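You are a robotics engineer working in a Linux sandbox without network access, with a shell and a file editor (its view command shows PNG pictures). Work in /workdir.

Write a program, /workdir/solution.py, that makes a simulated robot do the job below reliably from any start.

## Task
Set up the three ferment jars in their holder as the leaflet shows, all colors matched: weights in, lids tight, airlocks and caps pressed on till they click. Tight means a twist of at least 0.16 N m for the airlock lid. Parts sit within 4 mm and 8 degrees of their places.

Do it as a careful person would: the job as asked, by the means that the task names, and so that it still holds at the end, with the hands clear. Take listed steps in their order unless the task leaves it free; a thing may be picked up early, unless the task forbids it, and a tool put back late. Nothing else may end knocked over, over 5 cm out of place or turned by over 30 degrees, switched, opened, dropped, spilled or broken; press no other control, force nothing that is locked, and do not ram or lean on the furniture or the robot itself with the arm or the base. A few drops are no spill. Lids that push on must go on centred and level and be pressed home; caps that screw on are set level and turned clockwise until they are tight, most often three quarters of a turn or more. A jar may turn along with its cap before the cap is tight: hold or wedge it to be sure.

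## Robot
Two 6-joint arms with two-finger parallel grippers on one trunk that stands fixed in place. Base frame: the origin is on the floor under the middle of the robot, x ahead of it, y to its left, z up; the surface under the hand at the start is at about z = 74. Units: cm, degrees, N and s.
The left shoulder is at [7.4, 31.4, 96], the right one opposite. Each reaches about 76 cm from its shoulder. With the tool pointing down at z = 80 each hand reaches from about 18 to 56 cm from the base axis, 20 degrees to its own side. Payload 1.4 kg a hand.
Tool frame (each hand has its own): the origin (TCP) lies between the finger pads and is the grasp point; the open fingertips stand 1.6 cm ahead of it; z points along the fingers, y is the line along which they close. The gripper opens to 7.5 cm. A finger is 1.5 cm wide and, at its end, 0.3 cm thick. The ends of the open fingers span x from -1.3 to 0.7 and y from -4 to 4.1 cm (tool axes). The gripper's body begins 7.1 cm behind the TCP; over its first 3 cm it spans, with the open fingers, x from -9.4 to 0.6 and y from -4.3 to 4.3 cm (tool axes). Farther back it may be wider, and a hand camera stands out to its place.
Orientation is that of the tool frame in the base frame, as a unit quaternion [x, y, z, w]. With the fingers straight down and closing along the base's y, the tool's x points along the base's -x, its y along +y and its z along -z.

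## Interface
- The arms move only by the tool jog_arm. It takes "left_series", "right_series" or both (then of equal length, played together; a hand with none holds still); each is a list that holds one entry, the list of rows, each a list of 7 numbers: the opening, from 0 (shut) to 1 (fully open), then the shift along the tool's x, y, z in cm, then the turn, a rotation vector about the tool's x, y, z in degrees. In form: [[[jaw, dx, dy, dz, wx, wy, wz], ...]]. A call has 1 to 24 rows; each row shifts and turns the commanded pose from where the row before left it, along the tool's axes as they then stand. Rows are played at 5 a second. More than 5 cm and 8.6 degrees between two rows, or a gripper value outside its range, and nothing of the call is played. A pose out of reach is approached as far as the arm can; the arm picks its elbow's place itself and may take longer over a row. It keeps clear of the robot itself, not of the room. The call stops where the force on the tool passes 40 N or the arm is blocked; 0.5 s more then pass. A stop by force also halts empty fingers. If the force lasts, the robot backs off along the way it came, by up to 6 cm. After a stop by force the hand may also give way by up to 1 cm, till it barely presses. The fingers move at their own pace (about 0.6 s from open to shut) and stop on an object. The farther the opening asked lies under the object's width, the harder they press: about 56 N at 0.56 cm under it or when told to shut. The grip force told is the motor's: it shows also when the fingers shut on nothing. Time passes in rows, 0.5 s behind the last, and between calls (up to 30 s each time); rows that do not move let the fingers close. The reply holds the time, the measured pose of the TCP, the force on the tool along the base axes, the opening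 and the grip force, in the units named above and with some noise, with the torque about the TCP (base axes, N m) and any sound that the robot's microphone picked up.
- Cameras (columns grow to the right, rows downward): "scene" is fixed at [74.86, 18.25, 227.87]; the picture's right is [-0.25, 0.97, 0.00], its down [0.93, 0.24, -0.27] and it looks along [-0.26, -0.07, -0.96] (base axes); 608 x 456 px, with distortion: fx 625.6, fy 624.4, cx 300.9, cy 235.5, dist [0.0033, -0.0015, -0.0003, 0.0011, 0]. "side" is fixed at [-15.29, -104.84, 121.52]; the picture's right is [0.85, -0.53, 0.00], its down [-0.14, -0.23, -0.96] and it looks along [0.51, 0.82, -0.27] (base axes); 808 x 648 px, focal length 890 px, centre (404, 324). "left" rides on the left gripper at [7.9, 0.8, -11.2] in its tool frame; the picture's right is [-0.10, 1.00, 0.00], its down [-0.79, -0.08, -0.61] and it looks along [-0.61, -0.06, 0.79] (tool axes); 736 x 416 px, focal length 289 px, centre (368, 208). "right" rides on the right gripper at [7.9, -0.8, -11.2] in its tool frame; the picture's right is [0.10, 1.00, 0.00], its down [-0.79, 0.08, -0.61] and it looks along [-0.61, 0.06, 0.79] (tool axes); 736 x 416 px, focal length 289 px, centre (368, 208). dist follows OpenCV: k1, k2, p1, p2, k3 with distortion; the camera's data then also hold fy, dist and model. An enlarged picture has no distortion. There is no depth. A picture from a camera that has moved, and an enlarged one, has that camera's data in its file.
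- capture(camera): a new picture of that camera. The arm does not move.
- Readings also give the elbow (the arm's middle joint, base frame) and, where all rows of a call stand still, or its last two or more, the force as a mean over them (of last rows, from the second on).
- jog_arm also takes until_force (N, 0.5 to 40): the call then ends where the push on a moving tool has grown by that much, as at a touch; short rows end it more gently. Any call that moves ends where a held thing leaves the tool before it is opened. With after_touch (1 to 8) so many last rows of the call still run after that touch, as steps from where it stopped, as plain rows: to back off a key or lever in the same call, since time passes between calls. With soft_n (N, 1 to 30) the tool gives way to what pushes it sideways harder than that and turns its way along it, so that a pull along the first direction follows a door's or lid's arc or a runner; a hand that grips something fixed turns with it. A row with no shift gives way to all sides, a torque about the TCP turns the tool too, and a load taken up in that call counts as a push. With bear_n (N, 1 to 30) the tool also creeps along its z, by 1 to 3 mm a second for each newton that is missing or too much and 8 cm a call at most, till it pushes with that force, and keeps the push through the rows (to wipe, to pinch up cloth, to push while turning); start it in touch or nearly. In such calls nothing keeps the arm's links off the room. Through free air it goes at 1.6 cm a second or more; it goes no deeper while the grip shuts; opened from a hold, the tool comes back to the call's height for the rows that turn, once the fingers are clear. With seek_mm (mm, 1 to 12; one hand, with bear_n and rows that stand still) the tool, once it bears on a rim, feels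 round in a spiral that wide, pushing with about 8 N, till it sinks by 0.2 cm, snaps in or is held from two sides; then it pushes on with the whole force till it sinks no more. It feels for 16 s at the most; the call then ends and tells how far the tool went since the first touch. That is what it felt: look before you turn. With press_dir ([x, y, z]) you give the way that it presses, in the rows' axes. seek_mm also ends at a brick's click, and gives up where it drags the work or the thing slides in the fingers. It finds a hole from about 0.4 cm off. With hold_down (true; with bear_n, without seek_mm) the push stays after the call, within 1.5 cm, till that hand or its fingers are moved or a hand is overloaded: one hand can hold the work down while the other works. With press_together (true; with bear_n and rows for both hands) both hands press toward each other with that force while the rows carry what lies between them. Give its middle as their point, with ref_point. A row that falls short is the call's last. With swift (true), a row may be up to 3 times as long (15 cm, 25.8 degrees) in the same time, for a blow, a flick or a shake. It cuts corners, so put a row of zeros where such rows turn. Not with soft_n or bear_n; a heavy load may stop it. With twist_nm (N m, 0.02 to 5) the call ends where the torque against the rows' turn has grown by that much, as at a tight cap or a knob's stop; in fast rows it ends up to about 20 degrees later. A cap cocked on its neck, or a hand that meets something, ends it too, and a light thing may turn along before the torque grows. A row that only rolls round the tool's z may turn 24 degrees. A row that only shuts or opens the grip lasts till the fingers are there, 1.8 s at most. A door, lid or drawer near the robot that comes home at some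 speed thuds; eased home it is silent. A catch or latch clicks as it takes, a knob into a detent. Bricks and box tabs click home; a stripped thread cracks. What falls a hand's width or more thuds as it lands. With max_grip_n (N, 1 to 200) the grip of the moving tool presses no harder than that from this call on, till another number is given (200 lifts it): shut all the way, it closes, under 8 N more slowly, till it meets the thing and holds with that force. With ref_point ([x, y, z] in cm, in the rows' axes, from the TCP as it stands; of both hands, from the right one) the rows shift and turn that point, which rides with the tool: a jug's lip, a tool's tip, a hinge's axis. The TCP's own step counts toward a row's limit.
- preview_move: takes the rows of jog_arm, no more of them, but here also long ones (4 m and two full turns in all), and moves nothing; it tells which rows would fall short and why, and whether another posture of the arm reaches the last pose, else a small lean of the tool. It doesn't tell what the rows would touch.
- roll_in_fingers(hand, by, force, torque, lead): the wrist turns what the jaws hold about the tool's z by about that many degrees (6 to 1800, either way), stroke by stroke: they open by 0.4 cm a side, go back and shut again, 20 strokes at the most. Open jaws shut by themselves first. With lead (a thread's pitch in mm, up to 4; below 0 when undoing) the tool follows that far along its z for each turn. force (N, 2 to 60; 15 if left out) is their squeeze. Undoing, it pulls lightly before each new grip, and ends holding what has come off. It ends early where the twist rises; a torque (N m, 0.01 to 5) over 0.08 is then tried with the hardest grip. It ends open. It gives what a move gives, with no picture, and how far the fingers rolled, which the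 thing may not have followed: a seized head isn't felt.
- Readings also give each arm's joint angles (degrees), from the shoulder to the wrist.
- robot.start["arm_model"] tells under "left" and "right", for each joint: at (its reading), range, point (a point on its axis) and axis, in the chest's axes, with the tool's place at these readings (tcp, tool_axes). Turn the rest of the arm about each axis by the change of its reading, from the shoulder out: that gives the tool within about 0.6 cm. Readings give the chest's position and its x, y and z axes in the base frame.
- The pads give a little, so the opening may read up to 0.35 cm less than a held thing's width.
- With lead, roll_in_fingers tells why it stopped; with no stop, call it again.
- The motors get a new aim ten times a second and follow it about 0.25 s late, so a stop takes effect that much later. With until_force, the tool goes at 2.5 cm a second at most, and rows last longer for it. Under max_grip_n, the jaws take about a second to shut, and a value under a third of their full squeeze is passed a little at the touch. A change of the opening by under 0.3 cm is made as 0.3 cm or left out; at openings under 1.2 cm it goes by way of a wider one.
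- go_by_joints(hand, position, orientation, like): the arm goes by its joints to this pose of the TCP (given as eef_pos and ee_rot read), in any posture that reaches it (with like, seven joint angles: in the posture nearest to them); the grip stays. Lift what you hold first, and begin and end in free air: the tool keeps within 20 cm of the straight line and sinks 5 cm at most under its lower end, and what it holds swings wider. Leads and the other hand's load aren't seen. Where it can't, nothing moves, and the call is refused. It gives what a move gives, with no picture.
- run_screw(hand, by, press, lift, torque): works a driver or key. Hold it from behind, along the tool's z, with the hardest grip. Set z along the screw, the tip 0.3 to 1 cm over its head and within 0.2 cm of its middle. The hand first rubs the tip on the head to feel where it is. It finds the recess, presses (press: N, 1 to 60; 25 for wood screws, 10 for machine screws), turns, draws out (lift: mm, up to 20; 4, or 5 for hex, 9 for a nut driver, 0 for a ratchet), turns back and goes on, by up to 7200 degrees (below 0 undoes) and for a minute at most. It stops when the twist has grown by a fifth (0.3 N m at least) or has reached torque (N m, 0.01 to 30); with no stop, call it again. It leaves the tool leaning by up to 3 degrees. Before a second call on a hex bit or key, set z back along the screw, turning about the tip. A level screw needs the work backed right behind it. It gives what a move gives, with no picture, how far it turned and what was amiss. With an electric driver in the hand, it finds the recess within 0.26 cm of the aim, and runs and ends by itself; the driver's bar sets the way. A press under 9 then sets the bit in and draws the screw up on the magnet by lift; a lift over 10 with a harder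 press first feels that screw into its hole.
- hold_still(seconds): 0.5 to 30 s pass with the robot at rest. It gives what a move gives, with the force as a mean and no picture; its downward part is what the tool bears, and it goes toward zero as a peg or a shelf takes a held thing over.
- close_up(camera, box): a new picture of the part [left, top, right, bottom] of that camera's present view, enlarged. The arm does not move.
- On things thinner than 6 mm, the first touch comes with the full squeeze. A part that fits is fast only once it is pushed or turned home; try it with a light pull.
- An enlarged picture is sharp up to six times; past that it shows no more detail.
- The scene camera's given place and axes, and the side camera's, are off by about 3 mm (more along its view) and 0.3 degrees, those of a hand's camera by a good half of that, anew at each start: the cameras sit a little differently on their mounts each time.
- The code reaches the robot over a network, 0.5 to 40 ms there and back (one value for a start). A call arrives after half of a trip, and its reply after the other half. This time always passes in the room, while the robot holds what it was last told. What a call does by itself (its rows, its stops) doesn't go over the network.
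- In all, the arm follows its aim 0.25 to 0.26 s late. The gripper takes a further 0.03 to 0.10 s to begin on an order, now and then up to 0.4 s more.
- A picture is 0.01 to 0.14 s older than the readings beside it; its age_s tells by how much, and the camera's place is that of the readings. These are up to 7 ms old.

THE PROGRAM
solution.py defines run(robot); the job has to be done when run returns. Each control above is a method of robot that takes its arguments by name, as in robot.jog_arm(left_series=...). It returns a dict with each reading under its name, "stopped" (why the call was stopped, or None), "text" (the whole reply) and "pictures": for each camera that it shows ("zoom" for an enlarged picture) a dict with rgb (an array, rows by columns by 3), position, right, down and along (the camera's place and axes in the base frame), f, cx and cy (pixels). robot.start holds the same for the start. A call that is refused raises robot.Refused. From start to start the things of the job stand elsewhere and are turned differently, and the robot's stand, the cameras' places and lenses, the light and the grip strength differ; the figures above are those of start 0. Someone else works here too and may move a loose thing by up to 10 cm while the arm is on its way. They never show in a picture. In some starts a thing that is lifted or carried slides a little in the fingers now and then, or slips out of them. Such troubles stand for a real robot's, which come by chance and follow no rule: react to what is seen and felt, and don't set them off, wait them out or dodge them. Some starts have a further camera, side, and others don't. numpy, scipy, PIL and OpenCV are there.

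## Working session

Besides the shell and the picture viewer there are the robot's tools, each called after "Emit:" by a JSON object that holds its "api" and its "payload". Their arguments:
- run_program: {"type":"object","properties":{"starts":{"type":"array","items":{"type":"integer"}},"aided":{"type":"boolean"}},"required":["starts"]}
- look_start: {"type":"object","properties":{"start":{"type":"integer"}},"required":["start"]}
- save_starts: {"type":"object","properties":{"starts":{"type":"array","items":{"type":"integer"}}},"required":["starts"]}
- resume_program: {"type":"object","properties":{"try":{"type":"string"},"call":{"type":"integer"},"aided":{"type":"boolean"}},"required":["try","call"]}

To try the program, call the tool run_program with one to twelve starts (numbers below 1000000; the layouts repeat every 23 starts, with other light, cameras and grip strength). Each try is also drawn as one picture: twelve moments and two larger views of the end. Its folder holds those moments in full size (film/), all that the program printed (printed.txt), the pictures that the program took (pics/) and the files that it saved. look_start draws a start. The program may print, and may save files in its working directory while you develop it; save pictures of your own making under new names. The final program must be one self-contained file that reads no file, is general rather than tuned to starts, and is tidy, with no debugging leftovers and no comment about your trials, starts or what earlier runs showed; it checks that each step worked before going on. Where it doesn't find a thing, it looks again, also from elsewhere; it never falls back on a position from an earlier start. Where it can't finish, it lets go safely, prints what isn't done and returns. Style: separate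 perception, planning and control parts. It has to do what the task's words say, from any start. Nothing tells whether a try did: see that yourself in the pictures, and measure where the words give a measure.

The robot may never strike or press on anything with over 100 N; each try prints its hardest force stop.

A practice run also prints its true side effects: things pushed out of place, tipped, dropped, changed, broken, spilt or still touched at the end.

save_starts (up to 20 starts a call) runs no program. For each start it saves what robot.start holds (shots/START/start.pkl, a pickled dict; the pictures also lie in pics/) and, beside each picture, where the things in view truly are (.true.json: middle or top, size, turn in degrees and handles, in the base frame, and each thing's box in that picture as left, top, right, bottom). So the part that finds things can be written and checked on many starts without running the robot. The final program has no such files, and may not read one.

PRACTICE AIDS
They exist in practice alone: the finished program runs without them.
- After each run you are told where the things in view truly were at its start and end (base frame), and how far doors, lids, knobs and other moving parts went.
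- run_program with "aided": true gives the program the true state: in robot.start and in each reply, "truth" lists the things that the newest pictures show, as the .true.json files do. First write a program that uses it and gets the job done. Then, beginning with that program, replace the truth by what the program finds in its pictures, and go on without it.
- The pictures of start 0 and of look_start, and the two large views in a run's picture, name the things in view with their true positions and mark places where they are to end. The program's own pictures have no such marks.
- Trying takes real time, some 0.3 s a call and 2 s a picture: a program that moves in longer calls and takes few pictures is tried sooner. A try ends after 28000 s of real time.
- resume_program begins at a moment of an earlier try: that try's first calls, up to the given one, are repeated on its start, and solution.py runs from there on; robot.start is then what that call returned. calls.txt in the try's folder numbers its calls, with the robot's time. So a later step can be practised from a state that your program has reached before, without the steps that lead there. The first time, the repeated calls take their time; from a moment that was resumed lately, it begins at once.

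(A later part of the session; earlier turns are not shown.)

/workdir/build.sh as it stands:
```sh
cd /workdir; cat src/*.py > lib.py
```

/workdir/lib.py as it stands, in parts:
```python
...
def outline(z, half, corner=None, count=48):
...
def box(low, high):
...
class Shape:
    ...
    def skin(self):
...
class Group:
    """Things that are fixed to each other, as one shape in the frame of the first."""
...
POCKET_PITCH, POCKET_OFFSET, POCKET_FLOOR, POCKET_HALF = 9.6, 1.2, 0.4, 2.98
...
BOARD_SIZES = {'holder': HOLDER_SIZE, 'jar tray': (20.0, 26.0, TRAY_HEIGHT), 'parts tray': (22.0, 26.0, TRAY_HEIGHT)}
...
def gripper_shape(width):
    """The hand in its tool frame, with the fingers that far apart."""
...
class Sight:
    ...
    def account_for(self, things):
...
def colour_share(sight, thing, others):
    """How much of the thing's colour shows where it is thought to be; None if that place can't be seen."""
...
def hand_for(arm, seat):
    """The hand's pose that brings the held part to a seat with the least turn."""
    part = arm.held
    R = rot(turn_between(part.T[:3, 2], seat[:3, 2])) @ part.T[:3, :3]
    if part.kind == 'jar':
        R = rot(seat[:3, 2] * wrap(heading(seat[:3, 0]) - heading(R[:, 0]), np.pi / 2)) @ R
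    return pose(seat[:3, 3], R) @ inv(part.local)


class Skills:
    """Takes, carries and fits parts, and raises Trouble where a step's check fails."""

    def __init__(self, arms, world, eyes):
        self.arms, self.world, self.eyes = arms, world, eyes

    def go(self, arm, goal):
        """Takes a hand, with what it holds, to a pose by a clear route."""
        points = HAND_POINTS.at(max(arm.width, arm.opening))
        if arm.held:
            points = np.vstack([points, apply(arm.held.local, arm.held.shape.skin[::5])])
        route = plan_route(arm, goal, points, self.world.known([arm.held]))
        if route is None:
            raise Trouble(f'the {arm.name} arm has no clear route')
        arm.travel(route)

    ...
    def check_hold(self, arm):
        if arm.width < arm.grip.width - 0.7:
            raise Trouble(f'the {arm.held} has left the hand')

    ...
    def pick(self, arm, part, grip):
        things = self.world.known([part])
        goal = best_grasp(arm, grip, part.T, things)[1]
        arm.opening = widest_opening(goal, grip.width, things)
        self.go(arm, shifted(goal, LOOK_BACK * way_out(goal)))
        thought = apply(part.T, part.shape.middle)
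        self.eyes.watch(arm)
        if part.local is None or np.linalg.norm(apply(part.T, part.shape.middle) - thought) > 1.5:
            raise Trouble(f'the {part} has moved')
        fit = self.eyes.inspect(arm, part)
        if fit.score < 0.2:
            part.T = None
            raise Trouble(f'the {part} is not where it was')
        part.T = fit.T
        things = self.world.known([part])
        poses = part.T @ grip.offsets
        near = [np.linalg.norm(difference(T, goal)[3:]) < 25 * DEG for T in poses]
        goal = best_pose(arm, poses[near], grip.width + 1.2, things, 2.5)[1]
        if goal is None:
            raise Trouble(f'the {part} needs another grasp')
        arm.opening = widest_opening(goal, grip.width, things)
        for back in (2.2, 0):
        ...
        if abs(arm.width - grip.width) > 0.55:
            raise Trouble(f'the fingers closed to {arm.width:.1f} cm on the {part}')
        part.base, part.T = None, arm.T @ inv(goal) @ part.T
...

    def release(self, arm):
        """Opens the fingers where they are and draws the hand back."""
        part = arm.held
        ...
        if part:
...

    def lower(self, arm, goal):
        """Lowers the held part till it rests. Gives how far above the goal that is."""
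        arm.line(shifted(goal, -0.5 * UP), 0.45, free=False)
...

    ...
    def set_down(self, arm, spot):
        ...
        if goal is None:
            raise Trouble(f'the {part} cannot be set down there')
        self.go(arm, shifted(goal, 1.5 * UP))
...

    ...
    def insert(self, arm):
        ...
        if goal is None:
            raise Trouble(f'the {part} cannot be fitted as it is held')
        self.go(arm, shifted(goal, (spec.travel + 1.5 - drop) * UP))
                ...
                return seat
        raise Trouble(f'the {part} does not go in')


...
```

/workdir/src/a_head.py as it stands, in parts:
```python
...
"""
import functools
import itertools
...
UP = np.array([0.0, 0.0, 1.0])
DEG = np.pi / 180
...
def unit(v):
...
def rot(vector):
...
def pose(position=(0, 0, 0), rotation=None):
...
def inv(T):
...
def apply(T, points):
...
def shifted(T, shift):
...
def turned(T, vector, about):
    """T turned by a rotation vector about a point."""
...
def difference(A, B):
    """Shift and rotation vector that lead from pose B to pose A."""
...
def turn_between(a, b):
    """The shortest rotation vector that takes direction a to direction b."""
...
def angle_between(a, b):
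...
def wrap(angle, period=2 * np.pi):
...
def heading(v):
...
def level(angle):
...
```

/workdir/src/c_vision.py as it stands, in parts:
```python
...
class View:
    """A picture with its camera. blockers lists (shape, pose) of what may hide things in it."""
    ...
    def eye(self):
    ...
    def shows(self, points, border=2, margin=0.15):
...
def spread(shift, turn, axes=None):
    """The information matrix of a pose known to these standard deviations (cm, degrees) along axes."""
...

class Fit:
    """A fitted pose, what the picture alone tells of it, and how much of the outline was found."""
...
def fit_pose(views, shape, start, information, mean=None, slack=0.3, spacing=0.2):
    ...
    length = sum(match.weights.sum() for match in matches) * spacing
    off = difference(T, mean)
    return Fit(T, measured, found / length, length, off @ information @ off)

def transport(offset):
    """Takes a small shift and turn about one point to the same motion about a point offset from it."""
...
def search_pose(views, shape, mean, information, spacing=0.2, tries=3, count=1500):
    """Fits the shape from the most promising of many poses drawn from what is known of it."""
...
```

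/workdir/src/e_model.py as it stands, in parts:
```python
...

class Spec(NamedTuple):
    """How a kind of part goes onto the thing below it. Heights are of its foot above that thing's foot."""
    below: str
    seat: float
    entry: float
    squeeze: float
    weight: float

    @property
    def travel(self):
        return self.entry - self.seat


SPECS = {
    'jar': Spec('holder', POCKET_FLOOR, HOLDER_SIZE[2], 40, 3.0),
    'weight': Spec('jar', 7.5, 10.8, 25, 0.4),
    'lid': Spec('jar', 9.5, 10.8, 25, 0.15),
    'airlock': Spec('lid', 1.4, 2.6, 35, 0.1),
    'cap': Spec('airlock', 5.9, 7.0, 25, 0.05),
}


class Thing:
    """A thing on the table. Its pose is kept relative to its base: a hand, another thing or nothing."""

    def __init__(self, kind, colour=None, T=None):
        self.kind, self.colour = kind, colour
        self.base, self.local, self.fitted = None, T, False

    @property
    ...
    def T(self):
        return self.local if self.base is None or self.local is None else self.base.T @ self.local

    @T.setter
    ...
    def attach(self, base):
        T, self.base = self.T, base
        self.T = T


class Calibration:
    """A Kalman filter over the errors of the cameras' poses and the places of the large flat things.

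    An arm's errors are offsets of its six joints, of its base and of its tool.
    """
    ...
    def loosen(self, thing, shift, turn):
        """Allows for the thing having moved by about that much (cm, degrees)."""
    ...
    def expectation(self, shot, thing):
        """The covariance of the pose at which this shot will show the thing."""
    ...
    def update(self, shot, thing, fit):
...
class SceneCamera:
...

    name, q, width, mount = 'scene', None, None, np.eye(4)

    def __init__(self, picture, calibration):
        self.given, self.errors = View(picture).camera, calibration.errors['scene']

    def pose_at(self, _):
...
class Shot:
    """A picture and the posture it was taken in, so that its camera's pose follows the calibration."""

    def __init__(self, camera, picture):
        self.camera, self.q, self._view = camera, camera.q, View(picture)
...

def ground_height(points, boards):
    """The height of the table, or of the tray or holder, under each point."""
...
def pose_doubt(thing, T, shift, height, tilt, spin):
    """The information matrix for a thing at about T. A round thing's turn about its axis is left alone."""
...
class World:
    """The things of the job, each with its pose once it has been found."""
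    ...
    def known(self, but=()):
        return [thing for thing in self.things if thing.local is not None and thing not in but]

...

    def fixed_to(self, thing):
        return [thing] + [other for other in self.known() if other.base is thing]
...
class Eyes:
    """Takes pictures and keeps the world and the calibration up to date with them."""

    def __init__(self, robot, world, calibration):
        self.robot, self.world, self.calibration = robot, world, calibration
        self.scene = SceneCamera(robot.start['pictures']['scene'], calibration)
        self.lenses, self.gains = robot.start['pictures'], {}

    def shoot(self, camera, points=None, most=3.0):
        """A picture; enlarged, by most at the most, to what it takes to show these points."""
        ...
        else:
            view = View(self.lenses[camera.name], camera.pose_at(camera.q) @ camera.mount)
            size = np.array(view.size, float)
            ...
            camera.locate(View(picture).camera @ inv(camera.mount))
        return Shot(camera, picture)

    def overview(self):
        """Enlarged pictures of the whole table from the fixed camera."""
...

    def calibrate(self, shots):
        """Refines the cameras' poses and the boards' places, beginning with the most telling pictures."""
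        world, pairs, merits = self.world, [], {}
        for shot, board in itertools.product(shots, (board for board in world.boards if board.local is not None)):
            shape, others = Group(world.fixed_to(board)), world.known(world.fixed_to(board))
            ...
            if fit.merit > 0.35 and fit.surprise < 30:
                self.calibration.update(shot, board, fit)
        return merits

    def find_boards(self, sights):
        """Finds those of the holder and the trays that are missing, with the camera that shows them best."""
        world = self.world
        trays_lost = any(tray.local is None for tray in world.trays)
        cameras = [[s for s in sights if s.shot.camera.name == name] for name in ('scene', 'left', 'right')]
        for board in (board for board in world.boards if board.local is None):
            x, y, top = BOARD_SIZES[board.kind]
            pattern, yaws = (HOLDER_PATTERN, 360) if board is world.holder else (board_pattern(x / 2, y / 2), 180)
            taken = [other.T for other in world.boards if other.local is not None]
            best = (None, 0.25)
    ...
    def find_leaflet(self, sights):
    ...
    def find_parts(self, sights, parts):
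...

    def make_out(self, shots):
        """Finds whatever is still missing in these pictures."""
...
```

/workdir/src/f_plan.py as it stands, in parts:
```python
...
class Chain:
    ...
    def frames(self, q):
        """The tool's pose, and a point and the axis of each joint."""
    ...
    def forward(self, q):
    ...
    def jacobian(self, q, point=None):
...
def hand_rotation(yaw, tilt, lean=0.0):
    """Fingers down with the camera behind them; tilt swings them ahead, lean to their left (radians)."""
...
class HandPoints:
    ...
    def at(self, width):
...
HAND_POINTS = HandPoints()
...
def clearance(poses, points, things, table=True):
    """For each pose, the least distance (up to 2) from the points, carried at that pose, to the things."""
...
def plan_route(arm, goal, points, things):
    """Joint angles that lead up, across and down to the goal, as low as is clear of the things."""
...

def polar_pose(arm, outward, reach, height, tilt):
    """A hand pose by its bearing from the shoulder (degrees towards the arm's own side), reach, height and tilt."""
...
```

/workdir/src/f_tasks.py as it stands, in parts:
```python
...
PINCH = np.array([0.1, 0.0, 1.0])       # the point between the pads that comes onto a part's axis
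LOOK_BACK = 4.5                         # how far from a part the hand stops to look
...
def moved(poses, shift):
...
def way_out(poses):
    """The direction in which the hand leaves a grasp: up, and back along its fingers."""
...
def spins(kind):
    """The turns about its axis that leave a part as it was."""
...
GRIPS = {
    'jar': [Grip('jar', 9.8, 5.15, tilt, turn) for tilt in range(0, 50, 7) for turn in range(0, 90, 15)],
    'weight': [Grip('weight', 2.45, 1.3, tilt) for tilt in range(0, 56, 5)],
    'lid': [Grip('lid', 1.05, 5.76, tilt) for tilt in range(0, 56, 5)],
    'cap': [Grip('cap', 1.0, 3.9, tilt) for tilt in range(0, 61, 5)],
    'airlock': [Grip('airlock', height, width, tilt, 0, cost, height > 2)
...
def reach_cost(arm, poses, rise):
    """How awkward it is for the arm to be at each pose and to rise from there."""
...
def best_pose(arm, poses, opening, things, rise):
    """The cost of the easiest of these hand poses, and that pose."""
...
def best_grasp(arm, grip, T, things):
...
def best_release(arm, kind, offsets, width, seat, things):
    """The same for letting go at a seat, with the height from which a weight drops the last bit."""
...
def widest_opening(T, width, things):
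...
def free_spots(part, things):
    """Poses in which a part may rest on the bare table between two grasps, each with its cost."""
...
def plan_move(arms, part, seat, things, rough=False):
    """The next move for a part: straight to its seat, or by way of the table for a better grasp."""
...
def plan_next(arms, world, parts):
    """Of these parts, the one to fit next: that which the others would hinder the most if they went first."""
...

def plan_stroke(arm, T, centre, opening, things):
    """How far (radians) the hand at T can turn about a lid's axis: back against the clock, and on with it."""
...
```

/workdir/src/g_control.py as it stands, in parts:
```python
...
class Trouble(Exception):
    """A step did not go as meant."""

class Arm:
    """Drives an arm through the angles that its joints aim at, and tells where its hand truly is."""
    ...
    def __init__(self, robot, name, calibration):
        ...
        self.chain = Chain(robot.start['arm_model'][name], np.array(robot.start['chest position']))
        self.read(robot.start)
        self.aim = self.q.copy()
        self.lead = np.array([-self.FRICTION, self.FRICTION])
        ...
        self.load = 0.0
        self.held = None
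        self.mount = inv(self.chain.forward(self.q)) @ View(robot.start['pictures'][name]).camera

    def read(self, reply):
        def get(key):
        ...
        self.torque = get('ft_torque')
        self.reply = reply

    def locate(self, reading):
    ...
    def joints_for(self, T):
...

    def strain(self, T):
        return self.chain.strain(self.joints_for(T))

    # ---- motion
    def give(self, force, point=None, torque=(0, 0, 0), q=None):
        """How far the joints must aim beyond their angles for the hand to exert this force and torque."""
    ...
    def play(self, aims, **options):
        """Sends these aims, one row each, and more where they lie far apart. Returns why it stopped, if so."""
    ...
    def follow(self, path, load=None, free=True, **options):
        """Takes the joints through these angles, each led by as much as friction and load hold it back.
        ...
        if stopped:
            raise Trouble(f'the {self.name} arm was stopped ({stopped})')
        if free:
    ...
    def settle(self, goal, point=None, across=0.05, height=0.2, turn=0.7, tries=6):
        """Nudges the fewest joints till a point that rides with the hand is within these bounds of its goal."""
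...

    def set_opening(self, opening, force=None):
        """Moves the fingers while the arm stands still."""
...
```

```bash
cd /workdir && cp -r src tmp/src_v1 && python3 - <<'E'
import re
def sub(path,a,b,cnt=1):
    s=open(path).read(); assert a in s,(path,a); open(path,'w').write(s.replace(a,b,cnt))
p='src/e_model.py'
s=open(p).read()
i=s.index('class Spec('); j=s.index('class Thing')
s=s[:i]+'''class Spec(NamedTuple):
    """How a kind of part goes onto the thing below it."""
    below: str
    seat: float         # the height of its foot above that thing's foot in the end
    travel: float       # how far above the seat it meets the rim
    rest: float         # how far above the seat it comes to rest, if it has to be screwed or pressed home
    squeeze: float
    weight: float


SPECS = {
    'jar': Spec('holder', POCKET_FLOOR, 1.4, 0.0, 40, 3.0),
    'weight': Spec('jar', 7.5, 3.3, 0.0, 25, 0.4),
    'lid': Spec('jar', 9.5, 1.3, 0.6, 30, 0.15),
    'airlock': Spec('lid', 1.4, 1.2, 0.1, 35, 0.1),
    'cap': Spec('airlock', 5.9, 1.1, 0.2, 35, 0.05),
}


'''+s[j:]
s=s.replace('''        self.base, self.local, self.fitted = None, T, False
''','''        self.base, self.local = None, T
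        self.seated = False     # it rests in its place
        self.fitted = False     # and is screwed or pressed home, where it has to be
''')
s=s.replace('''        return self.local if self.base is None or self.local is None else self.base.T @ self.local
''','''        base = np.eye(4) if self.base is None else self.base.T
        return None if base is None or self.local is None else base @ self.local
''')
s=s.replace('''        self.T = T


class Calibration''','''        self.T = T

    def lose(self):
        self.base, self.local, self.seated = None, None, False


class Calibration''')
s=s.replace("name, q, width, mount = 'scene', None, None, np.eye(4)","name, q, shape, mount = 'scene', None, None, np.eye(4)")
i=s.index('    def __init__(self, camera, picture):'); j=s.index('def ground_height')
s=s[:i]+'''    def __init__(self, camera, picture, arms):
        self.camera, self.q, self.hand, self._view = camera, camera.q, camera.shape, View(picture)
        self.other_hands = [(arm.shape, arm.T) for arm in arms if arm is not camera]
        self.correction = np.eye(4)

    @property
    def T(self):
        return self.correction @ self.camera.pose_at(self.q)

    def sensitivity(self):
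        return self.camera.sensitivity(self.q)

    def view(self, things=()):
        """The picture, with the hands and these things as what may hide others."""
        hands = self.other_hands + [(self.hand, self.T)] * bool(self.hand)
        self._view.camera = self.T @ self.camera.mount
        self._view.blockers = [(thing.shape, thing.T) for thing in things] + hands
        return self._view


'''+s[j:]
s=s.replace("return [thing for thing in self.things if thing.local is not None and thing not in but]","return [thing for thing in self.things if thing not in but and thing.T is not None]")
s=s.replace('''    def fixed_to(self, thing):''','''    def put_in_seat(self, part, fitted):
        """Notes that a part rests in its place, and from now on moves with the holder."""
        part.base, part.seated, part.fitted = self.holder, True, fitted
        part.T = shifted(self.seat(part), UP * (0 if fitted else SPECS[part.kind].rest))

    def loose(self):
        return [thing for thing in self.known() if thing.kind in SPECS and thing.base is None]

    def fixed_to(self, thing):''')
s=s.replace('''    def __init__(self, robot, world, calibration):
        self.robot, self.world, self.calibration = robot, world, calibration''','''    def __init__(self, robot, world, calibration, arms):
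        self.robot, self.world, self.calibration, self.arms = robot, world, calibration, arms''')
s=s.replace("return Shot(camera, picture)","return Shot(camera, picture, self.arms)")
s=s.replace('''    def calibrate(self, shots):
        """Refines the cameras' poses and the boards' places, beginning with the most telling pictures."""
        world, pairs, merits = self.world, [], {}
        for shot, board in itertools.product(shots, (board for board in world.boards if board.local is not None)):''','''    def calibrate(self, shots, boards):
        """Refines the cameras' poses and the boards' places, beginning with the most telling pictures.

        Gives the boards that ought to show but are not where they were thought to be.
        """
        world, pairs, merits = self.world, [], {}
        for shot, board in itertools.product(shots, (board for board in boards if board.local is not None)):''')
s=s.replace('''                self.calibration.update(shot, board, fit)
        return merits
''','''                self.calibration.update(shot, board, fit)
        return [board for board, merit in merits.items() if merit <= 0.35]

    def follow_boards(self, shots):
        """Calibrates, and allows for boards having been nudged. Gives those that have gone farther."""
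        for board in self.world.boards:
            self.calibration.loosen(board, 0.08, 0.3)
        strayed = self.calibrate(shots, self.world.boards)
        for board in strayed:
            self.calibration.loosen(board, 1.0, 3.0)
        return self.calibrate(shots, strayed)
''')
i=s.index('    def make_out(self, shots):')
s=s[:i]+'''    def forget_moved(self, sights):
        """Forgets the places of the loose parts whose colours no longer show there. Gives these parts."""
        gone = []
        for part in self.world.loose():
            shares = [colour_share(sight, part, self.world.known([part])) for sight in sights]
            if max((share for share in shares if share is not None), default=1) < 0.2:
                gone.append(part)
        for part in gone:
            part.lose()
        return gone

    def make_out(self, shots):
        """Finds whatever is missing or has moved in pictures of the whole table."""
        world, sights = self.world, self.sights(shots)
        for board in self.follow_boards(shots):
            board.lose()
        lost = [board for board in world.boards if board.local is None]
        self.find_boards(sights)
        self.calibrate(shots, lost)
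        for sight in sights:
            sight.account_for(())
        if world.leaflet.local is None:
            self.find_leaflet(sights)
        self.forget_moved(sights)
        self.find_parts(sights, [thing for thing in world.missing() if thing.kind in SPECS])

    def watch(self, arm):
        """Looks round with a hand, and anew for loose parts that have moved. Tells if the holder is in its place."""
        shots = [self.shoot(arm)]
        strayed = self.follow_boards(shots)
        sights = self.sights(shots)
        self.find_parts(sights, self.forget_moved(sights))
        return self.world.holder not in strayed

    def measure(self, shots, thing, information):
        """Fits a thing, with whatever is fixed to it, near where it is thought to be."""
        group = self.world.fixed_to(thing)
        views = [shot.view(self.world.known(group)) for shot in shots]
        shape, spacing = (Group(group), 0.3) if thing.kind in BOARD_SIZES else (thing.shape, 0.15)
        fits = [search_pose(views, shape, thing.T, information, spacing, 4, 1500)]
        if fits[0].score < 0.42:
            fits.append(search_pose(views, shape, thing.T, information / 3, spacing, 8, 4000))
        return max(fits, key=lambda fit: fit.score - 0.004 * surprise(fit.T, thing.T, information) ** 0.8)

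    def inspect(self, arm, part):
        """Measures a part that the hand is about to take or has just set down."""
        shot = self.shoot(arm, apply(part.T, 1.15 * part.shape.corners - (0, 0, 0.3)), 3)
        doubt = (0.2, 0.15, 1.5, 1) if part.seated else (0.4, 0.25, 4, 8)
        return self.measure([shot], part, pose_doubt(part, part.T, *doubt))

    def measure_held(self, shots, arm, slide):
        """Measures how a part sits between the fingers, where it may have slid by about that much."""
        part, T = arm.held, arm.T
        information = spread((slide, 0.15, slide), (1.5, 15 * slide, 2.0), T[:3, :3])
        if part.kind != 'jar':
            information[3:, 3:] += np.outer(part.T[:3, 2], part.T[:3, 2]) / (0.5 * DEG) ** 2
        lever = transport(apply(T, PINCH) - part.T[:3, 3])
        return self.measure(shots, part, lever.T @ information @ lever)

    def view_seat(self, part, arm, spotter):
        """Shots of a part at its seat, by the hand and by a spotter, and that seat as the hand's camera has it.

        The spotter's shot is shifted till both show the thing below the part at the same place.
        """
        world, below = self.world, self.world.below(part)
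        around = apply(world.seat(part), box((-5, -6, 0), (5, 5, 2))) if below is world.holder else apply(below.T, below.shape.extent)
        region = np.vstack([apply(part.T, 1.1 * part.shape.extent), around[around[:, 2] > around[:, 2].max() - 7.2]])
        shots = [self.shoot(arm, region, 4)]
        doubt = spread(0.2, 0.4) if below is world.holder else pose_doubt(below, below.T, 0.17, 0.12, 0.8, 1)
        T = self.measure(shots, below, doubt).T
        if spotter:
            shot = self.shoot(spotter, region, 6)
            fit = self.measure([shot], below, np.linalg.inv(self.calibration.expectation(shot, below) + np.linalg.inv(spread(0.15, 0.3))))
            if fit.score > 0.25:
                shot.correction = T @ inv(fit.T)
                shots.append(shot)
        return shots, world.seat(part, T)
'''
open(p,'w').write(s)

sub('src/c_vision.py','''class Fit:''','''def surprise(T, mean, information):
    off = difference(T, mean)
    return off @ information @ off


class Fit:''')
sub('src/c_vision.py','''    off = difference(T, mean)
    return Fit(T, measured, found / length, length, off @ information @ off)''','''    return Fit(T, measured, found / length, length, surprise(T, mean, information))''')

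p='src/f_tasks.py'
s=open(p).read()
s=s[:s.index('def plan_stroke')]+'''def plan_set_down(arm, things):
    """The nearest free spot on the table where the arm can put down what it holds; None if there is none."""
    part = arm.held
    spots, crowding = free_spots(part, things)
    offsets = spins(part.kind) @ inv(part.local)
    costs = reach_cost(arm, (spots[:, None] @ offsets).reshape(-1, 4, 4), 2.5).reshape(len(spots), -1).min(1)
    costs += crowding + 0.03 * np.linalg.norm(spots[:, :2, 3] - part.T[:2, 3], axis=1)
    return next((spot for spot in spots[np.argsort(costs)[:40]]
                 if best_pose(arm, spot @ offsets, arm.grip.width + 1.2, things, 2.5)[0] < 4), None)


class Hold(NamedTuple):
    """An arm takes hold of a seated part with its hand at T, and can turn it by arc from there."""
    cost: float
    arm: object = None
    grip: Grip = None
    T: np.ndarray = None
    arc: float = 0.0


def plan_press(arms, part, things):
    """The hold from which a seated part can be pressed the hardest."""
    holds = [Hold(np.inf)]
    for arm, grip in itertools.product(arms, GRIPS[part.kind]):
        cost, T = best_grasp(arm, grip, part.T, things) if grip.final else (np.inf, None)
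        if np.isfinite(cost):
            holds.append(Hold(cost + grip.cost + 150 / min(arm.hardest_push(T), 35), arm, grip, T))
    return min(holds, key=first)


def plan_turn(arms, lid, things):
    """The hold from which a seated lid can be turned the farthest with ease, up to half a turn."""
    holds, points = [Hold(np.inf)], HAND_POINTS.at(7.3)
    for arm, grip in itertools.product(arms, GRIPS['lid']):
        poses = (lid.T @ grip.offsets)[::-1]
        q = arm.joints_for(poses)
        strain = np.maximum(arm.chain.strain(q), arm.strain(moved(poses, 1.5 * UP)))
        free = strain < 2.0
        if free.any():
            free[free] = clearance(poses[free], points, things) > 0.15
        onward = free & np.roll(free, -1) & (np.abs(np.roll(q, -1, axis=0) - q).max(1) < 0.6)
        for start in np.flatnonzero(onward):
            steps = np.argmin(np.r_[np.roll(onward, -start)[:18], False])
            cost = 36 / steps + np.roll(strain, -start)[:steps + 1].mean() + grip.cost
            holds.append(Hold(cost, arm, grip, poses[start], steps * 10 * DEG))
    return min(holds, key=first)


def plan_lookout(spotter, arm, points, things):
    """A pose from which the free hand's camera sees these points from another side than the working hand's."""
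    target = points.mean(0)
    own = unit(apply(arm.T, arm.mount[:3, 3]) - target)
    poses, costs = [], []
    for azimuth, elevation, distance, slant in itertools.product(range(0, 360, 12), (10, 20, 32), (27, 32, 39), (12, 30, 48)):
        ray = np.cos(elevation * DEG) * level(azimuth * DEG) + np.sin(elevation * DEG) * UP
        R = hand_rotation((azimuth + 180) * DEG, (90 - elevation - slant) * DEG)
        poses.append(pose(target + distance * ray - R @ spotter.mount[:3, 3], R))
        costs.append(3 * (ray @ own) ** 2 + 0.03 * distance + 0.015 * elevation)
    costs = np.array(costs) + spotter.strain(np.array(poses))
    blockers, working = [(thing.shape, thing.T) for thing in [*things, arm]], arm.skeleton(arm.T)
    best = (np.inf, None)
    for i in np.argsort(costs)[:120]:
        if costs[i] >= min(best[0], 5):
            break
        T = poses[i]
        apart = np.linalg.norm(spotter.skeleton(T)[:, None] - working, axis=2).min()
        if apart > 12 and clearance(T[None], HAND_POINTS.at(spotter.OPEN), things)[0] >= 2:
            view = View(spotter.lens, T @ spotter.mount, blockers + [(gripper_shape(spotter.OPEN), T)])
            hidden = 1 - view.shows(points, 10, 0.4).mean()
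            best = min(best, (costs[i] + 4 * hidden + 0.1 * max(0, 17 - apart), T), key=first)
    return best[1]
'''
open(p,'w').write(s)

p='src/g_control.py'
sub(p,'''class Arm:''','''class Stopped(Trouble):
    """The robot cut a move short."""


class Arm:''')
sub(p,'''        self.read(robot.start)
''','''        self.clicks = 0
        self.read(robot.start)
''')
sub(p,'''        self.held = None
        self.mount = inv(self.chain.forward(self.q)) @ View(robot.start['pictures'][name]).camera''','''        self.held, self.grip = None, None
        self.lens = robot.start['pictures'][name]
        self.mount = inv(self.chain.forward(self.q)) @ View(self.lens).camera''')
sub(p,'''        self.reply = reply
''','''        self.clicks += any(sound in str(reply.get('heard')) for sound in ('snap', 'click'))
        self.reply = reply
''')
sub(p,'''    def strain(self, T):
        return self.chain.strain(self.joints_for(T))
''','''    @property
    def shape(self):
        return gripper_shape(round(self.width, 1))

    def skeleton(self, T):
        """Points along the links and out to the camera, with the hand at T."""
        joints = self.chain.frames(self.joints_for(T))[1]
        line = np.vstack([joints[1:5], T[:3, 3], apply(T, self.mount[:3, 3])])
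        return np.linspace(line[:-1], line[1:], 6).reshape(-1, 3)

    def strain(self, T):
        return self.chain.strain(self.joints_for(T))

    def hardest_push(self, T):
        """How hard the hand at T can press down before it lags its aim so far that it counts as blocked."""
        q = self.joints_for(T)
        return 12 / np.linalg.norm(self.chain.jacobian(q)[:3] @ self.give(UP, q=q))
''')
sub(p,'''            raise Trouble(f'the {self.name} arm was stopped ({stopped})')''','''            raise Stopped(stopped)''')
sub(p,'''    def set_opening(self''','''    def descend(self, goal, point):
        """Sinks to a pose in small steps, and keeps a point that rides with the hand right over its place there."""
        local = apply(inv(self.T), point)
        target = apply(goal, local)
        sense = np.sign(self.aim[0] - self.q[0] - self.lead[:, 0].mean())
        for _ in range(int((point[2] - target[2]) / 0.3) + 3):
            point = apply(self.T, local)
            if point[2] < target[2] + 0.12:
                break
            J = self.chain.jacobian(self.q, point)
            outward = np.cross(J[3:, 1], UP)
            swing, ahead, rise = np.linalg.solve(np.column_stack([J[:3, 0], outward, UP]), target - point)
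            step = np.linalg.solve(J, np.r_[0.7 * ahead * outward + max(-0.3, rise - 0.05) * UP, 0, 0, 0])
            if np.linalg.norm(swing * J[:3, 0]) > 0.04:
                step[0] = 0.9 * swing + 0.7 * (np.sign(swing) - sense) * self.FRICTION[0]
                sense = np.sign(swing)
            stopped = self.play([self.aim + step])
            if stopped:
                raise Stopped(stopped)

    def bear(self, load, rows=2):
        """Stays in place and bears this weight; below zero, it presses down."""
        self.follow([self.q] * rows, load, False)

    def set_opening(self''')
sub('src/e_model.py',"self.lenses, self.gains = robot.start['pictures'], {}","self.gains = {}")
sub('src/e_model.py',"View(self.lenses[camera.name], camera","View(camera.lens, camera")
sub('src/e_model.py',"self.given, self.errors = View(picture).camera, calibration.errors['scene']","self.lens, self.given, self.errors = picture, View(picture).camera, calibration.errors['scene']")
E
cat > src/h_skills.py <<'E'


# ======================================================================================
# Control: the skills of the hands
# ======================================================================================

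SEARCH = ((0, 0), (0, 0), (0.15, 0), (-0.15, 0), (0, 0.15), (0, -0.15))     # where a part is tried, from its seat
TURNING_GRIP, PRESSING_GRIP = 40, 200
SNUG_TWIST, TIGHT_TWIST = 0.15, 0.25    # N m; the task asks for 0.16
THREAD_LENGTH = 570 * DEG               # about the turn that takes a lid from its rest to its seat
PUSHES = (12, 17, 22, 27, 32)


def hand_for(arm, seat):
    """The hand's pose that brings the held part to a seat with the least turn."""
    part = arm.held
    R = rot(turn_between(part.T[:3, 2], seat[:3, 2])) @ part.T[:3, :3]
    if part.kind == 'jar':
        R = rot(seat[:3, 2] * wrap(heading(seat[:3, 0]) - heading(R[:, 0]), np.pi / 2)) @ R
    return pose(seat[:3, 3], R) @ inv(part.local)


def misfit(T, seat):
    """How far a part at T is beside a seat and above it, and how many degrees it leans."""
    offset = apply(inv(seat), T[:3, 3])
    return np.linalg.norm(offset[:2]), offset[2], angle_between(T[:3, 2], seat[:3, 2]) / DEG


class Skills:
    """Takes, carries and fits parts, and raises Trouble where a step's check fails."""

    def __init__(self, arms, world, eyes):
        self.arms, self.world, self.eyes = arms, world, eyes
        self.spotter = None     # the free arm, while it looks at a seat from the side

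    # ---- getting about

    def other(self, arm):
        return self.arms[arm is self.arms[0]]

    def go(self, arm, goal):
        """Takes a hand, with what it holds, to a pose by a clear route."""
        points = HAND_POINTS.at(max(arm.width, arm.opening))
        if arm.held:
            points = np.vstack([points, apply(arm.held.local, arm.held.shape.skin[::5])])
        route = plan_route(arm, goal, points, self.world.known([arm.held]) + [self.other(arm)])
        if route is None:
            raise Trouble(f'the {arm.name} arm has no clear route')
        arm.travel(route)

    def park(self, arm):
        goal = polar_pose(arm, *PARKING)
        if np.linalg.norm(goal[:3, 3] - arm.T[:3, 3]) > 4:
            self.go(arm, goal)

    def make_room_for(self, arm):
        self.spotter = None
        self.park(self.other(arm))

    def post_spotter(self, arm, part):
        """Has the free hand look at a part's seat from the side, if it can get to such a place."""
        if self.spotter is None:
            spotter, below = self.other(arm), self.world.below(part)
            radius = min(part.shape.radius, below.shape.radius)
            points = np.vstack([outline(SPECS[part.kind].travel + z, radius, count=8) for z in (-4 * (part.kind != 'jar'), -1, 0, 1)])
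            goal = plan_lookout(spotter, arm, apply(self.world.seat(part), points), self.world.known([part, below]))
            if goal is not None:
                spotter.opening = spotter.OPEN
                self.go(spotter, goal)
                self.eyes.watch(spotter)
                self.spotter = spotter

    # ---- taking and letting go

    def take_hold(self, arm, part, grip, goal, squeeze):
        """Looks at a part from close by, and shuts the fingers on it at about this pose of the hand."""
        self.make_room_for(arm)
        arm.opening = widest_opening(goal, grip.width, self.world.known([part]))
        self.go(arm, shifted(goal, LOOK_BACK * way_out(goal)))
        thought = apply(part.T, part.shape.middle)
        if not self.eyes.watch(arm) and part.seated:
            raise Trouble('the holder has moved')
        if part.local is None or np.linalg.norm(apply(part.T, part.shape.middle) - thought) > 1.5:
            raise Trouble(f'the {part} has moved')
        fit = self.eyes.inspect(arm, part)
        if fit.score < 0.2:
            part.lose()
            raise Trouble(f'the {part} is not where it was')
        part.T = fit.T
        things, poses = self.world.known([part]), part.T @ grip.offsets
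        turns = np.array([np.linalg.norm(difference(T, goal)[3:]) for T in poses])
        goal = best_pose(arm, poses[turns <= (turns.min() if part.seated else 25 * DEG)], grip.width + 1.2, things, 1.5)[1]
        if goal is None:
            raise Trouble(f'the {part} needs another grasp')
        arm.opening = widest_opening(goal, grip.width, things)
        for back in (2.2, 0):
            stop = shifted(goal, back * way_out(goal))
            arm.line(stop, 0.9)
            arm.settle(stop, apply(stop, PINCH), 0.12, 0.2 + 0.1 * back, 1.0, 1 if back else 2)
        self.shut(arm, part, grip, squeeze)

    def shut(self, arm, part, grip, squeeze):
        arm.set_opening(0, squeeze)
        if abs(arm.width - grip.width) > 0.55:
            raise Trouble(f'the fingers closed to {arm.width:.1f} cm on the {part}')
        part.attach(arm)
        part.local[1, 3] -= apply(part.local, grip.height * UP)[1]
        arm.held, arm.grip = part, grip

    def pick(self, arm, part, grip):
        spec = SPECS[part.kind]
        self.take_hold(arm, part, grip, best_grasp(arm, grip, part.T, self.world.known([part]))[1], spec.squeeze)
        arm.bear(spec.weight, 1)
        arm.line(shifted(arm.T, 2.3 * UP), 0.8)
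        self.check_hold(arm)

    def check_hold(self, arm):
        if not arm.holds():
            raise Trouble(f'the {arm.held} has left the hand')

    def open_hand(self, arm, opening):
        arm.bear(0.0)
        if arm.held:
            arm.held.attach(self.world.holder if arm.held.seated else None)
            arm.held = None
        arm.set_opening(min(opening, arm.OPEN))

    def release(self, arm):
        """Opens the fingers where they are and draws the hand back."""
        self.open_hand(arm, arm.width + 1.3)
        for back in (LOOK_BACK, 3.0, 1.5):
            stop = shifted(arm.T, back * way_out(arm.T))
            if np.isfinite(arm.strain(stop)):
                return arm.line(stop, 1.0)

    def lower(self, arm, goal):
        """Lowers the held part till it rests. Gives how far above the goal that is."""
        arm.line(shifted(goal, -0.5 * UP), 0.45, free=False)
        arm.bear(-1.5, 1)
        return arm.T[2, 3] - goal[2, 3]

    def remeasure(self, arm, shots, slide):
        self.check_hold(arm)
        fit = self.eyes.measure_held(shots, arm, slide)
        if fit.score < 0.3:
            fit = max(fit, self.eyes.measure_held(shots, arm, 0.8), key=lambda fit: fit.merit)
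        arm.held.T = fit.T

    def set_down(self, arm, spot):
        """Puts the held part on the table."""
        part = arm.held
        self.make_room_for(arm)
        goal = best_pose(arm, spot @ spins(part.kind) @ inv(part.local), arm.grip.width + 1.2, self.world.known([part]), 2.5)[1]
        if goal is None:
            raise Trouble(f'the {part} cannot be set down there')
        self.go(arm, shifted(goal, 1.5 * UP))
        self.eyes.watch(arm)
        self.remeasure(arm, [self.eyes.shoot(arm, apply(part.T, 1.2 * part.shape.corners))], 0.3)
        self.lower(arm, hand_for(arm, spot))
        self.release(arm)
        part.T = self.eyes.inspect(arm, part).T

    # ---- bringing a part into its seat

    def line_up(self, arm, slide):
        """Measures the held part and the thing below it in the same pictures. Gives the part's seat."""
        shots, seat = self.eyes.view_seat(arm.held, arm, self.spotter)
        self.remeasure(arm, shots, slide)
        return seat

    def hover(self, arm, seat, nudge):
        """Brings the held part to just above the rim, nudged aside by that much. Gives the seat as seen from there."""
        part, spec = arm.held, SPECS[arm.held.kind]
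        for _ in range(3):
            goal = shifted(hand_for(arm, seat), nudge + spec.travel * UP)
            if goal[2, 3] > arm.T[2, 3] - 1.2:
                arm.line(shifted(arm.T, (goal[2, 3] - arm.T[2, 3] + 1.6) * UP), 0.6, load=spec.weight)
            arm.line(shifted(goal, UP), 0.6)
            arm.descend(shifted(goal, 0.4 * UP), part.T[:3, 3])
            seat = self.line_up(arm, 0.12)
            aside, height, lean = misfit(part.T, shifted(seat, nudge))
            if aside < 0.17 and height > spec.travel + 0.1 and lean < 2.5:
                break
        return seat

    def insert(self, arm):
        """Lowers the held part into its seat, trying again and nearby if it comes to rest on the rim."""
        part, spec = arm.held, SPECS[arm.held.kind]
        self.make_room_for(arm)
        offsets = spins(part.kind) @ inv(part.local)
        _, goal, drop = best_release(arm, part.kind, offsets, arm.grip.width, self.world.seat(part), self.world.known([part]))
        if goal is None:
            raise BadHold(f'the {part} cannot be fitted as it is held')
        self.go(arm, shifted(goal, (spec.travel + 1.6 - drop) * UP))
        if not self.eyes.watch(arm):
            raise Trouble('the holder has moved')
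        self.post_spotter(arm, part)
        seat = self.line_up(arm, 0.3)
        for x, y in SEARCH:
            seat = self.hover(arm, seat, (x, y, 0))
            goal = shifted(hand_for(arm, seat), (x, y, 0))
            arm.descend(shifted(goal, (spec.travel - 0.3) * UP), part.T[:3, 3])
            height = self.lower(arm, shifted(goal, (drop + spec.rest) * UP)) + drop + spec.rest
            part.seated = height < spec.travel - 0.35
            if spec.rest or not part.seated:
                seat = self.line_up(arm, 0.25)
                aside, height, lean = misfit(part.T, seat)
                part.seated = aside < 0.3 and height < (spec.rest + spec.travel) / 2 and lean < 5
            if part.seated:
                return
        raise BadHold(f'the {part} does not go in')

    def confirm(self, arm, part, fastened):
        """Looks from two sides at a part that has been let go at its seat, and notes how it sits."""
        spec = SPECS[part.kind]
        self.world.put_in_seat(part, fastened)
        part.fitted = False
        self.eyes.watch(arm)
        self.post_spotter(arm, part)
        shots, seat = self.eyes.view_seat(part, arm, self.spotter)
        part.attach(None)
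        part.T = shifted(seat, UP * (0 if fastened else spec.rest))
        fit = self.eyes.measure(shots, part, pose_doubt(part, part.T, 0.25, 0.4, 4, 3))
        aside, height, lean = misfit(fit.T, seat)
        if fit.score < 0.2:
            part.lose()
            raise Trouble(f'the {part} does not show in its place')
        if aside > 0.45 or height > spec.rest + 0.4 or lean > 7:
            part.T, part.seated = fit.T, False
            raise Trouble(f'the {part} is {aside:.1f} cm beside its seat, {height:.1f} above it and leans by {lean:.0f} degrees')
        self.world.put_in_seat(part, fastened and height < 0.35)

    # ---- fastening

    def press(self, arm):
        """Presses the held part down, harder and harder. Tells if it clicked."""
        clicks = arm.clicks
        arm.set_opening(0, PRESSING_GRIP)
        try:
            for force in PUSHES:
                arm.bear(-force, 3)
                if arm.clicks > clicks:
                    break
        except Stopped:
            arm.load = 0.0
        return arm.clicks > clicks

    def twist(self, arm, centre, arc, step, torque):
        """Turns the held lid clockwise till the twist has grown by torque. Gives the turn, and if that ended it."""
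        start, stiff = arm.T, False
        arm.bear(-3.0)
        poses = np.array([turned(start, -angle * UP, centre) for angle in np.linspace(0, arc, int(arc / step - 0.01) + 2)[1:]])
        try:
            arm.follow(arm.joints_for(poses), free=False, twist_nm=torque)
        except Stopped as stop:
            if 'torque' not in str(stop):
                raise
            arm.load, stiff = 0.0, True
        return wrap(difference(start, arm.T)[5] - arc / 2) + arc / 2, stiff

    def screw(self, arm, arc):
        """Turns the held lid stroke by stroke, each that long. Tells if it has come tight."""
        lid, grip, start = arm.held, arm.grip, arm.T
        centre, total, snug = lid.T[:3, 3], 0.0, False
        for _ in range(int(2 * THREAD_LENGTH / arc) + 2):
            stroke = (min(arc, 40 * DEG), 2 * DEG, TIGHT_TWIST) if snug else (arc, 7.5 * DEG, SNUG_TWIST)
            turn, stiff = self.twist(arm, centre, *stroke)
            if snug and stiff:
                return True
            total, snug = total + turn, stiff
            self.open_hand(arm, 7.3)
            goal = shifted(start, -min(total / THREAD_LENGTH, 1) * SPECS['lid'].rest * UP)
            angles = np.linspace(max(turn, 0), 0, int(abs(turn) / (7.5 * DEG)) + 2)[1:]
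            arm.follow(arm.joints_for(np.array([turned(goal, -angle * UP, centre) for angle in angles])))
            arm.settle(goal, apply(arm.T, PINCH), 0.12, 0.2, 1.5, 2)
            self.shut(arm, lid, grip, TURNING_GRIP)
        return False

    def fasten(self, part):
        """Screws or presses a seated part home, from a new hold where need be, lets go and checks it."""
        arm = part.base if part.base in self.arms else None
        if arm and (part.kind == 'lid' or SPECS[part.kind].rest and arm.hardest_push(arm.T) < 18):
            self.release(arm)
            self.world.put_in_seat(part, False)
            arm = None
        if arm is None:
            plan, squeeze = (plan_turn, TURNING_GRIP) if part.kind == 'lid' else (plan_press, SPECS[part.kind].squeeze)
            hold = plan(self.arms, part, self.world.known([part]))
            if hold.arm is None:
                raise Trouble(f'no hand can get hold of the {part}')
            arm = hold.arm
            self.take_hold(arm, part, hold.grip, hold.T, squeeze)
        fastened = self.screw(arm, hold.arc) if part.kind == 'lid' else not SPECS[part.kind].rest or self.press(arm)
        self.release(arm)
        self.confirm(arm, part, fastened)
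        if not part.fitted:
            raise Trouble(f'the {part} is not yet home')

    # ---- after trouble

    def withdraw(self, arm):
        """Gets a hand clear of its work. It keeps what it carries."""
        if arm.held and not arm.holds():
            arm.held.lose()
            arm.held = None
        if arm.held and not arm.held.seated:
            goal = shifted(arm.T, 2 * UP)
            if np.isfinite(arm.strain(goal)):
                arm.line(goal, 0.8, load=SPECS[arm.held.kind].weight)
        else:
            self.release(arm)

    def put_away(self, arm):
        """Sets the held part down on the nearest free spot, if there is one."""
        spot = plan_set_down(arm, self.world.known([arm.held]))
        if spot is not None:
            self.set_down(arm, spot)
E
cat > src/i_job.py <<'E'


# ======================================================================================
# The job
# ======================================================================================

ATTEMPTS = 8
SURVEYS = ({'left': ((18, 37, 100, 20), (-8, 32, 97, 3), (-30, 38, 100, 20)),
            'right': ((2, 37, 100, 20), (-12, 32, 97, 3), (-30, 38, 100, 20))},
           {'left': ((35, 34, 99, 10), (5, 44, 100, 15), (-20, 46, 100, 25), (-45, 32, 99, 5)),
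            'right': ((20, 34, 99, 10), (-5, 44, 100, 15), (-25, 46, 100, 25), (-45, 32, 99, 5))})


class Job:
    """Fits the parts in the leaflet's order: all jars, then the weights, the lids, the airlocks and the caps."""

    def __init__(self, robot):
        self.world = World()
        calibration = Calibration(self.world.boards)
        self.arms = [Arm(robot, name, calibration) for name in ('left', 'right')]
        self.eyes = Eyes(robot, self.world, calibration, self.arms)
        self.skills = Skills(self.arms, self.world, self.eyes)

    def survey(self, places):
        """Looks over the whole table with the fixed camera and with each free hand."""
        free = [arm for arm in self.arms if not arm.held]
        self.skills.spotter = None
        for arm in free:
            self.skills.park(arm)
        shots = self.eyes.overview() + [self.eyes.shoot(arm) for arm in self.arms if arm.held]
        for arm in free if len(free) == len(self.arms) else ():
            arm.opening = 0.5
            for place in places[arm.name]:
                self.skills.go(arm, polar_pose(arm, *place))
                shots.append(self.eyes.shoot(arm))
            self.skills.park(arm)
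        self.eyes.make_out(shots)

    def find(self, things):
        """Makes sure that the places of these things are known."""
        for places in (*SURVEYS, *SURVEYS):
            if any(thing.local is None for thing in things):
                self.survey(places)
        missing = [str(thing) for thing in things if thing.local is None]
        if missing:
            raise Trouble(f'not found: {", ".join(missing)}')

    def advance(self, part):
        """Takes a part as far as one grasp goes: into its seat and home, or to a spot for a better grasp."""
        world, skills = self.world, self.skills
        if not part.seated and part.base is None:
            move = plan_move(self.arms, part, world.seat(part), world.known([part]))
            if move.arm is None:
                part.lose()
                raise Trouble(f'no hand can take the {part}')
            skills.pick(move.arm, part, move.grip)
            if move.spot is not None:
                return skills.set_down(move.arm, move.spot)
        if not part.seated:
            skills.insert(part.base)
        skills.fasten(part)

    def recover(self, part, trouble):
        """Gets the hands clear, and brings the world up to date."""
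        for arm in self.arms:
            if arm.held or arm.opening == 0 or isinstance(trouble, Stopped):
                self.skills.withdraw(arm)
        if isinstance(trouble, BadHold) and part.base in self.arms:
            self.skills.put_away(part.base)
        if 'holder' in str(trouble):
            self.survey(SURVEYS[0])

    def fit(self, part):
        trouble = None
        for _ in range(ATTEMPTS):
            try:
                if trouble:
                    self.recover(part, trouble)
                self.find([self.world.holder, part])
                trouble = None
                self.advance(part)
            except Trouble as new:
                print(f'{part}: {new}')
                trouble = new
            if part.fitted:
                return
        raise Trouble(f'the {part} could not be fitted')

    def work(self):
        for parts in self.world.parts.values():
            while todo := [part for part in parts if not part.fitted]:
                self.find([self.world.holder, *todo])
                self.fit(plan_next(self.arms, self.world, todo))

    def finish(self):
        """Leaves the hands empty and clear, and tells what is not done."""
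        for arm in self.arms:
            for step in (self.skills.withdraw, self.skills.put_away, self.skills.release):
                if arm.held:
                    with contextlib.suppress(Trouble):
                        step(arm)
        for arm in self.arms:
            with contextlib.suppress(Trouble):
                self.skills.park(arm)
        undone = [str(part) for parts in self.world.parts.values() for part in parts if not part.fitted]
        print(f'Not done: {", ".join(undone)}.' if undone else 'All three jars are set up.')


def run(robot):
    job = Job(robot)
    try:
        job.work()
    except Trouble as trouble:
        print(f'Giving up: {trouble}.')
    finally:
        job.finish()
E
python3 - <<'E'
def sub(path,a,b,cnt=1):
    s=open(path).read(); assert a in s,(path,a); open(path,'w').write(s.replace(a,b,cnt))
import os; os.chdir('/workdir')
sub('src/a_head.py','import functools','import contextlib\nimport functools')
sub('src/g_control.py','class Arm:','''class BadHold(Trouble):
    """A part has to be put down and taken anew."""


class Arm:''')
sub('src/g_control.py','''    def skeleton(self''','''    def holds(self):
        return self.width > self.grip.width - 0.7

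    def skeleton(self''')
sub('src/f_plan.py','''def polar_pose(''','''PARKING = (48, 27, 99, 0)


def polar_pose(''')
E
sh build.sh; python3 -c "import lib"; cat exp_plan.py
```

```text
from exp_parts import *
for s in map(int,sys.argv[1:]):
    w,eyes,shots,T=setup(s); arms=[shots[3].camera,shots[6].camera]
    for t,P in zip(w.things,pickle.load(open(f'tmp/world{s}.pkl','rb'))): t.T=P
    t0=time.time(); print(s)
    for kind in w.KINDS:
        todo=list(w.parts[kind]); o=[]
        while todo:
            p=plan_next(arms,w,todo); todo.remove(p); d=str(p.colour)[0]+':'
            for k in range(3):
                m=plan_move(arms,p,w.seat(p),w.known([p]))
                d+=' %s h%.1f t%.0f c%.1f'%(m.arm.name[0],m.grip.height,m.grip.tilt,m.cost)
                if m.spot is None: break
                p.T=m.spot; d+=' ->(%.0f,%.0f)'%tuple(m.spot[:2,3])
            p.T=w.seat(p); o.append(d)
        print('  ',kind,' | '.join(o),'%.0fs'%(time.time()-t0))
```

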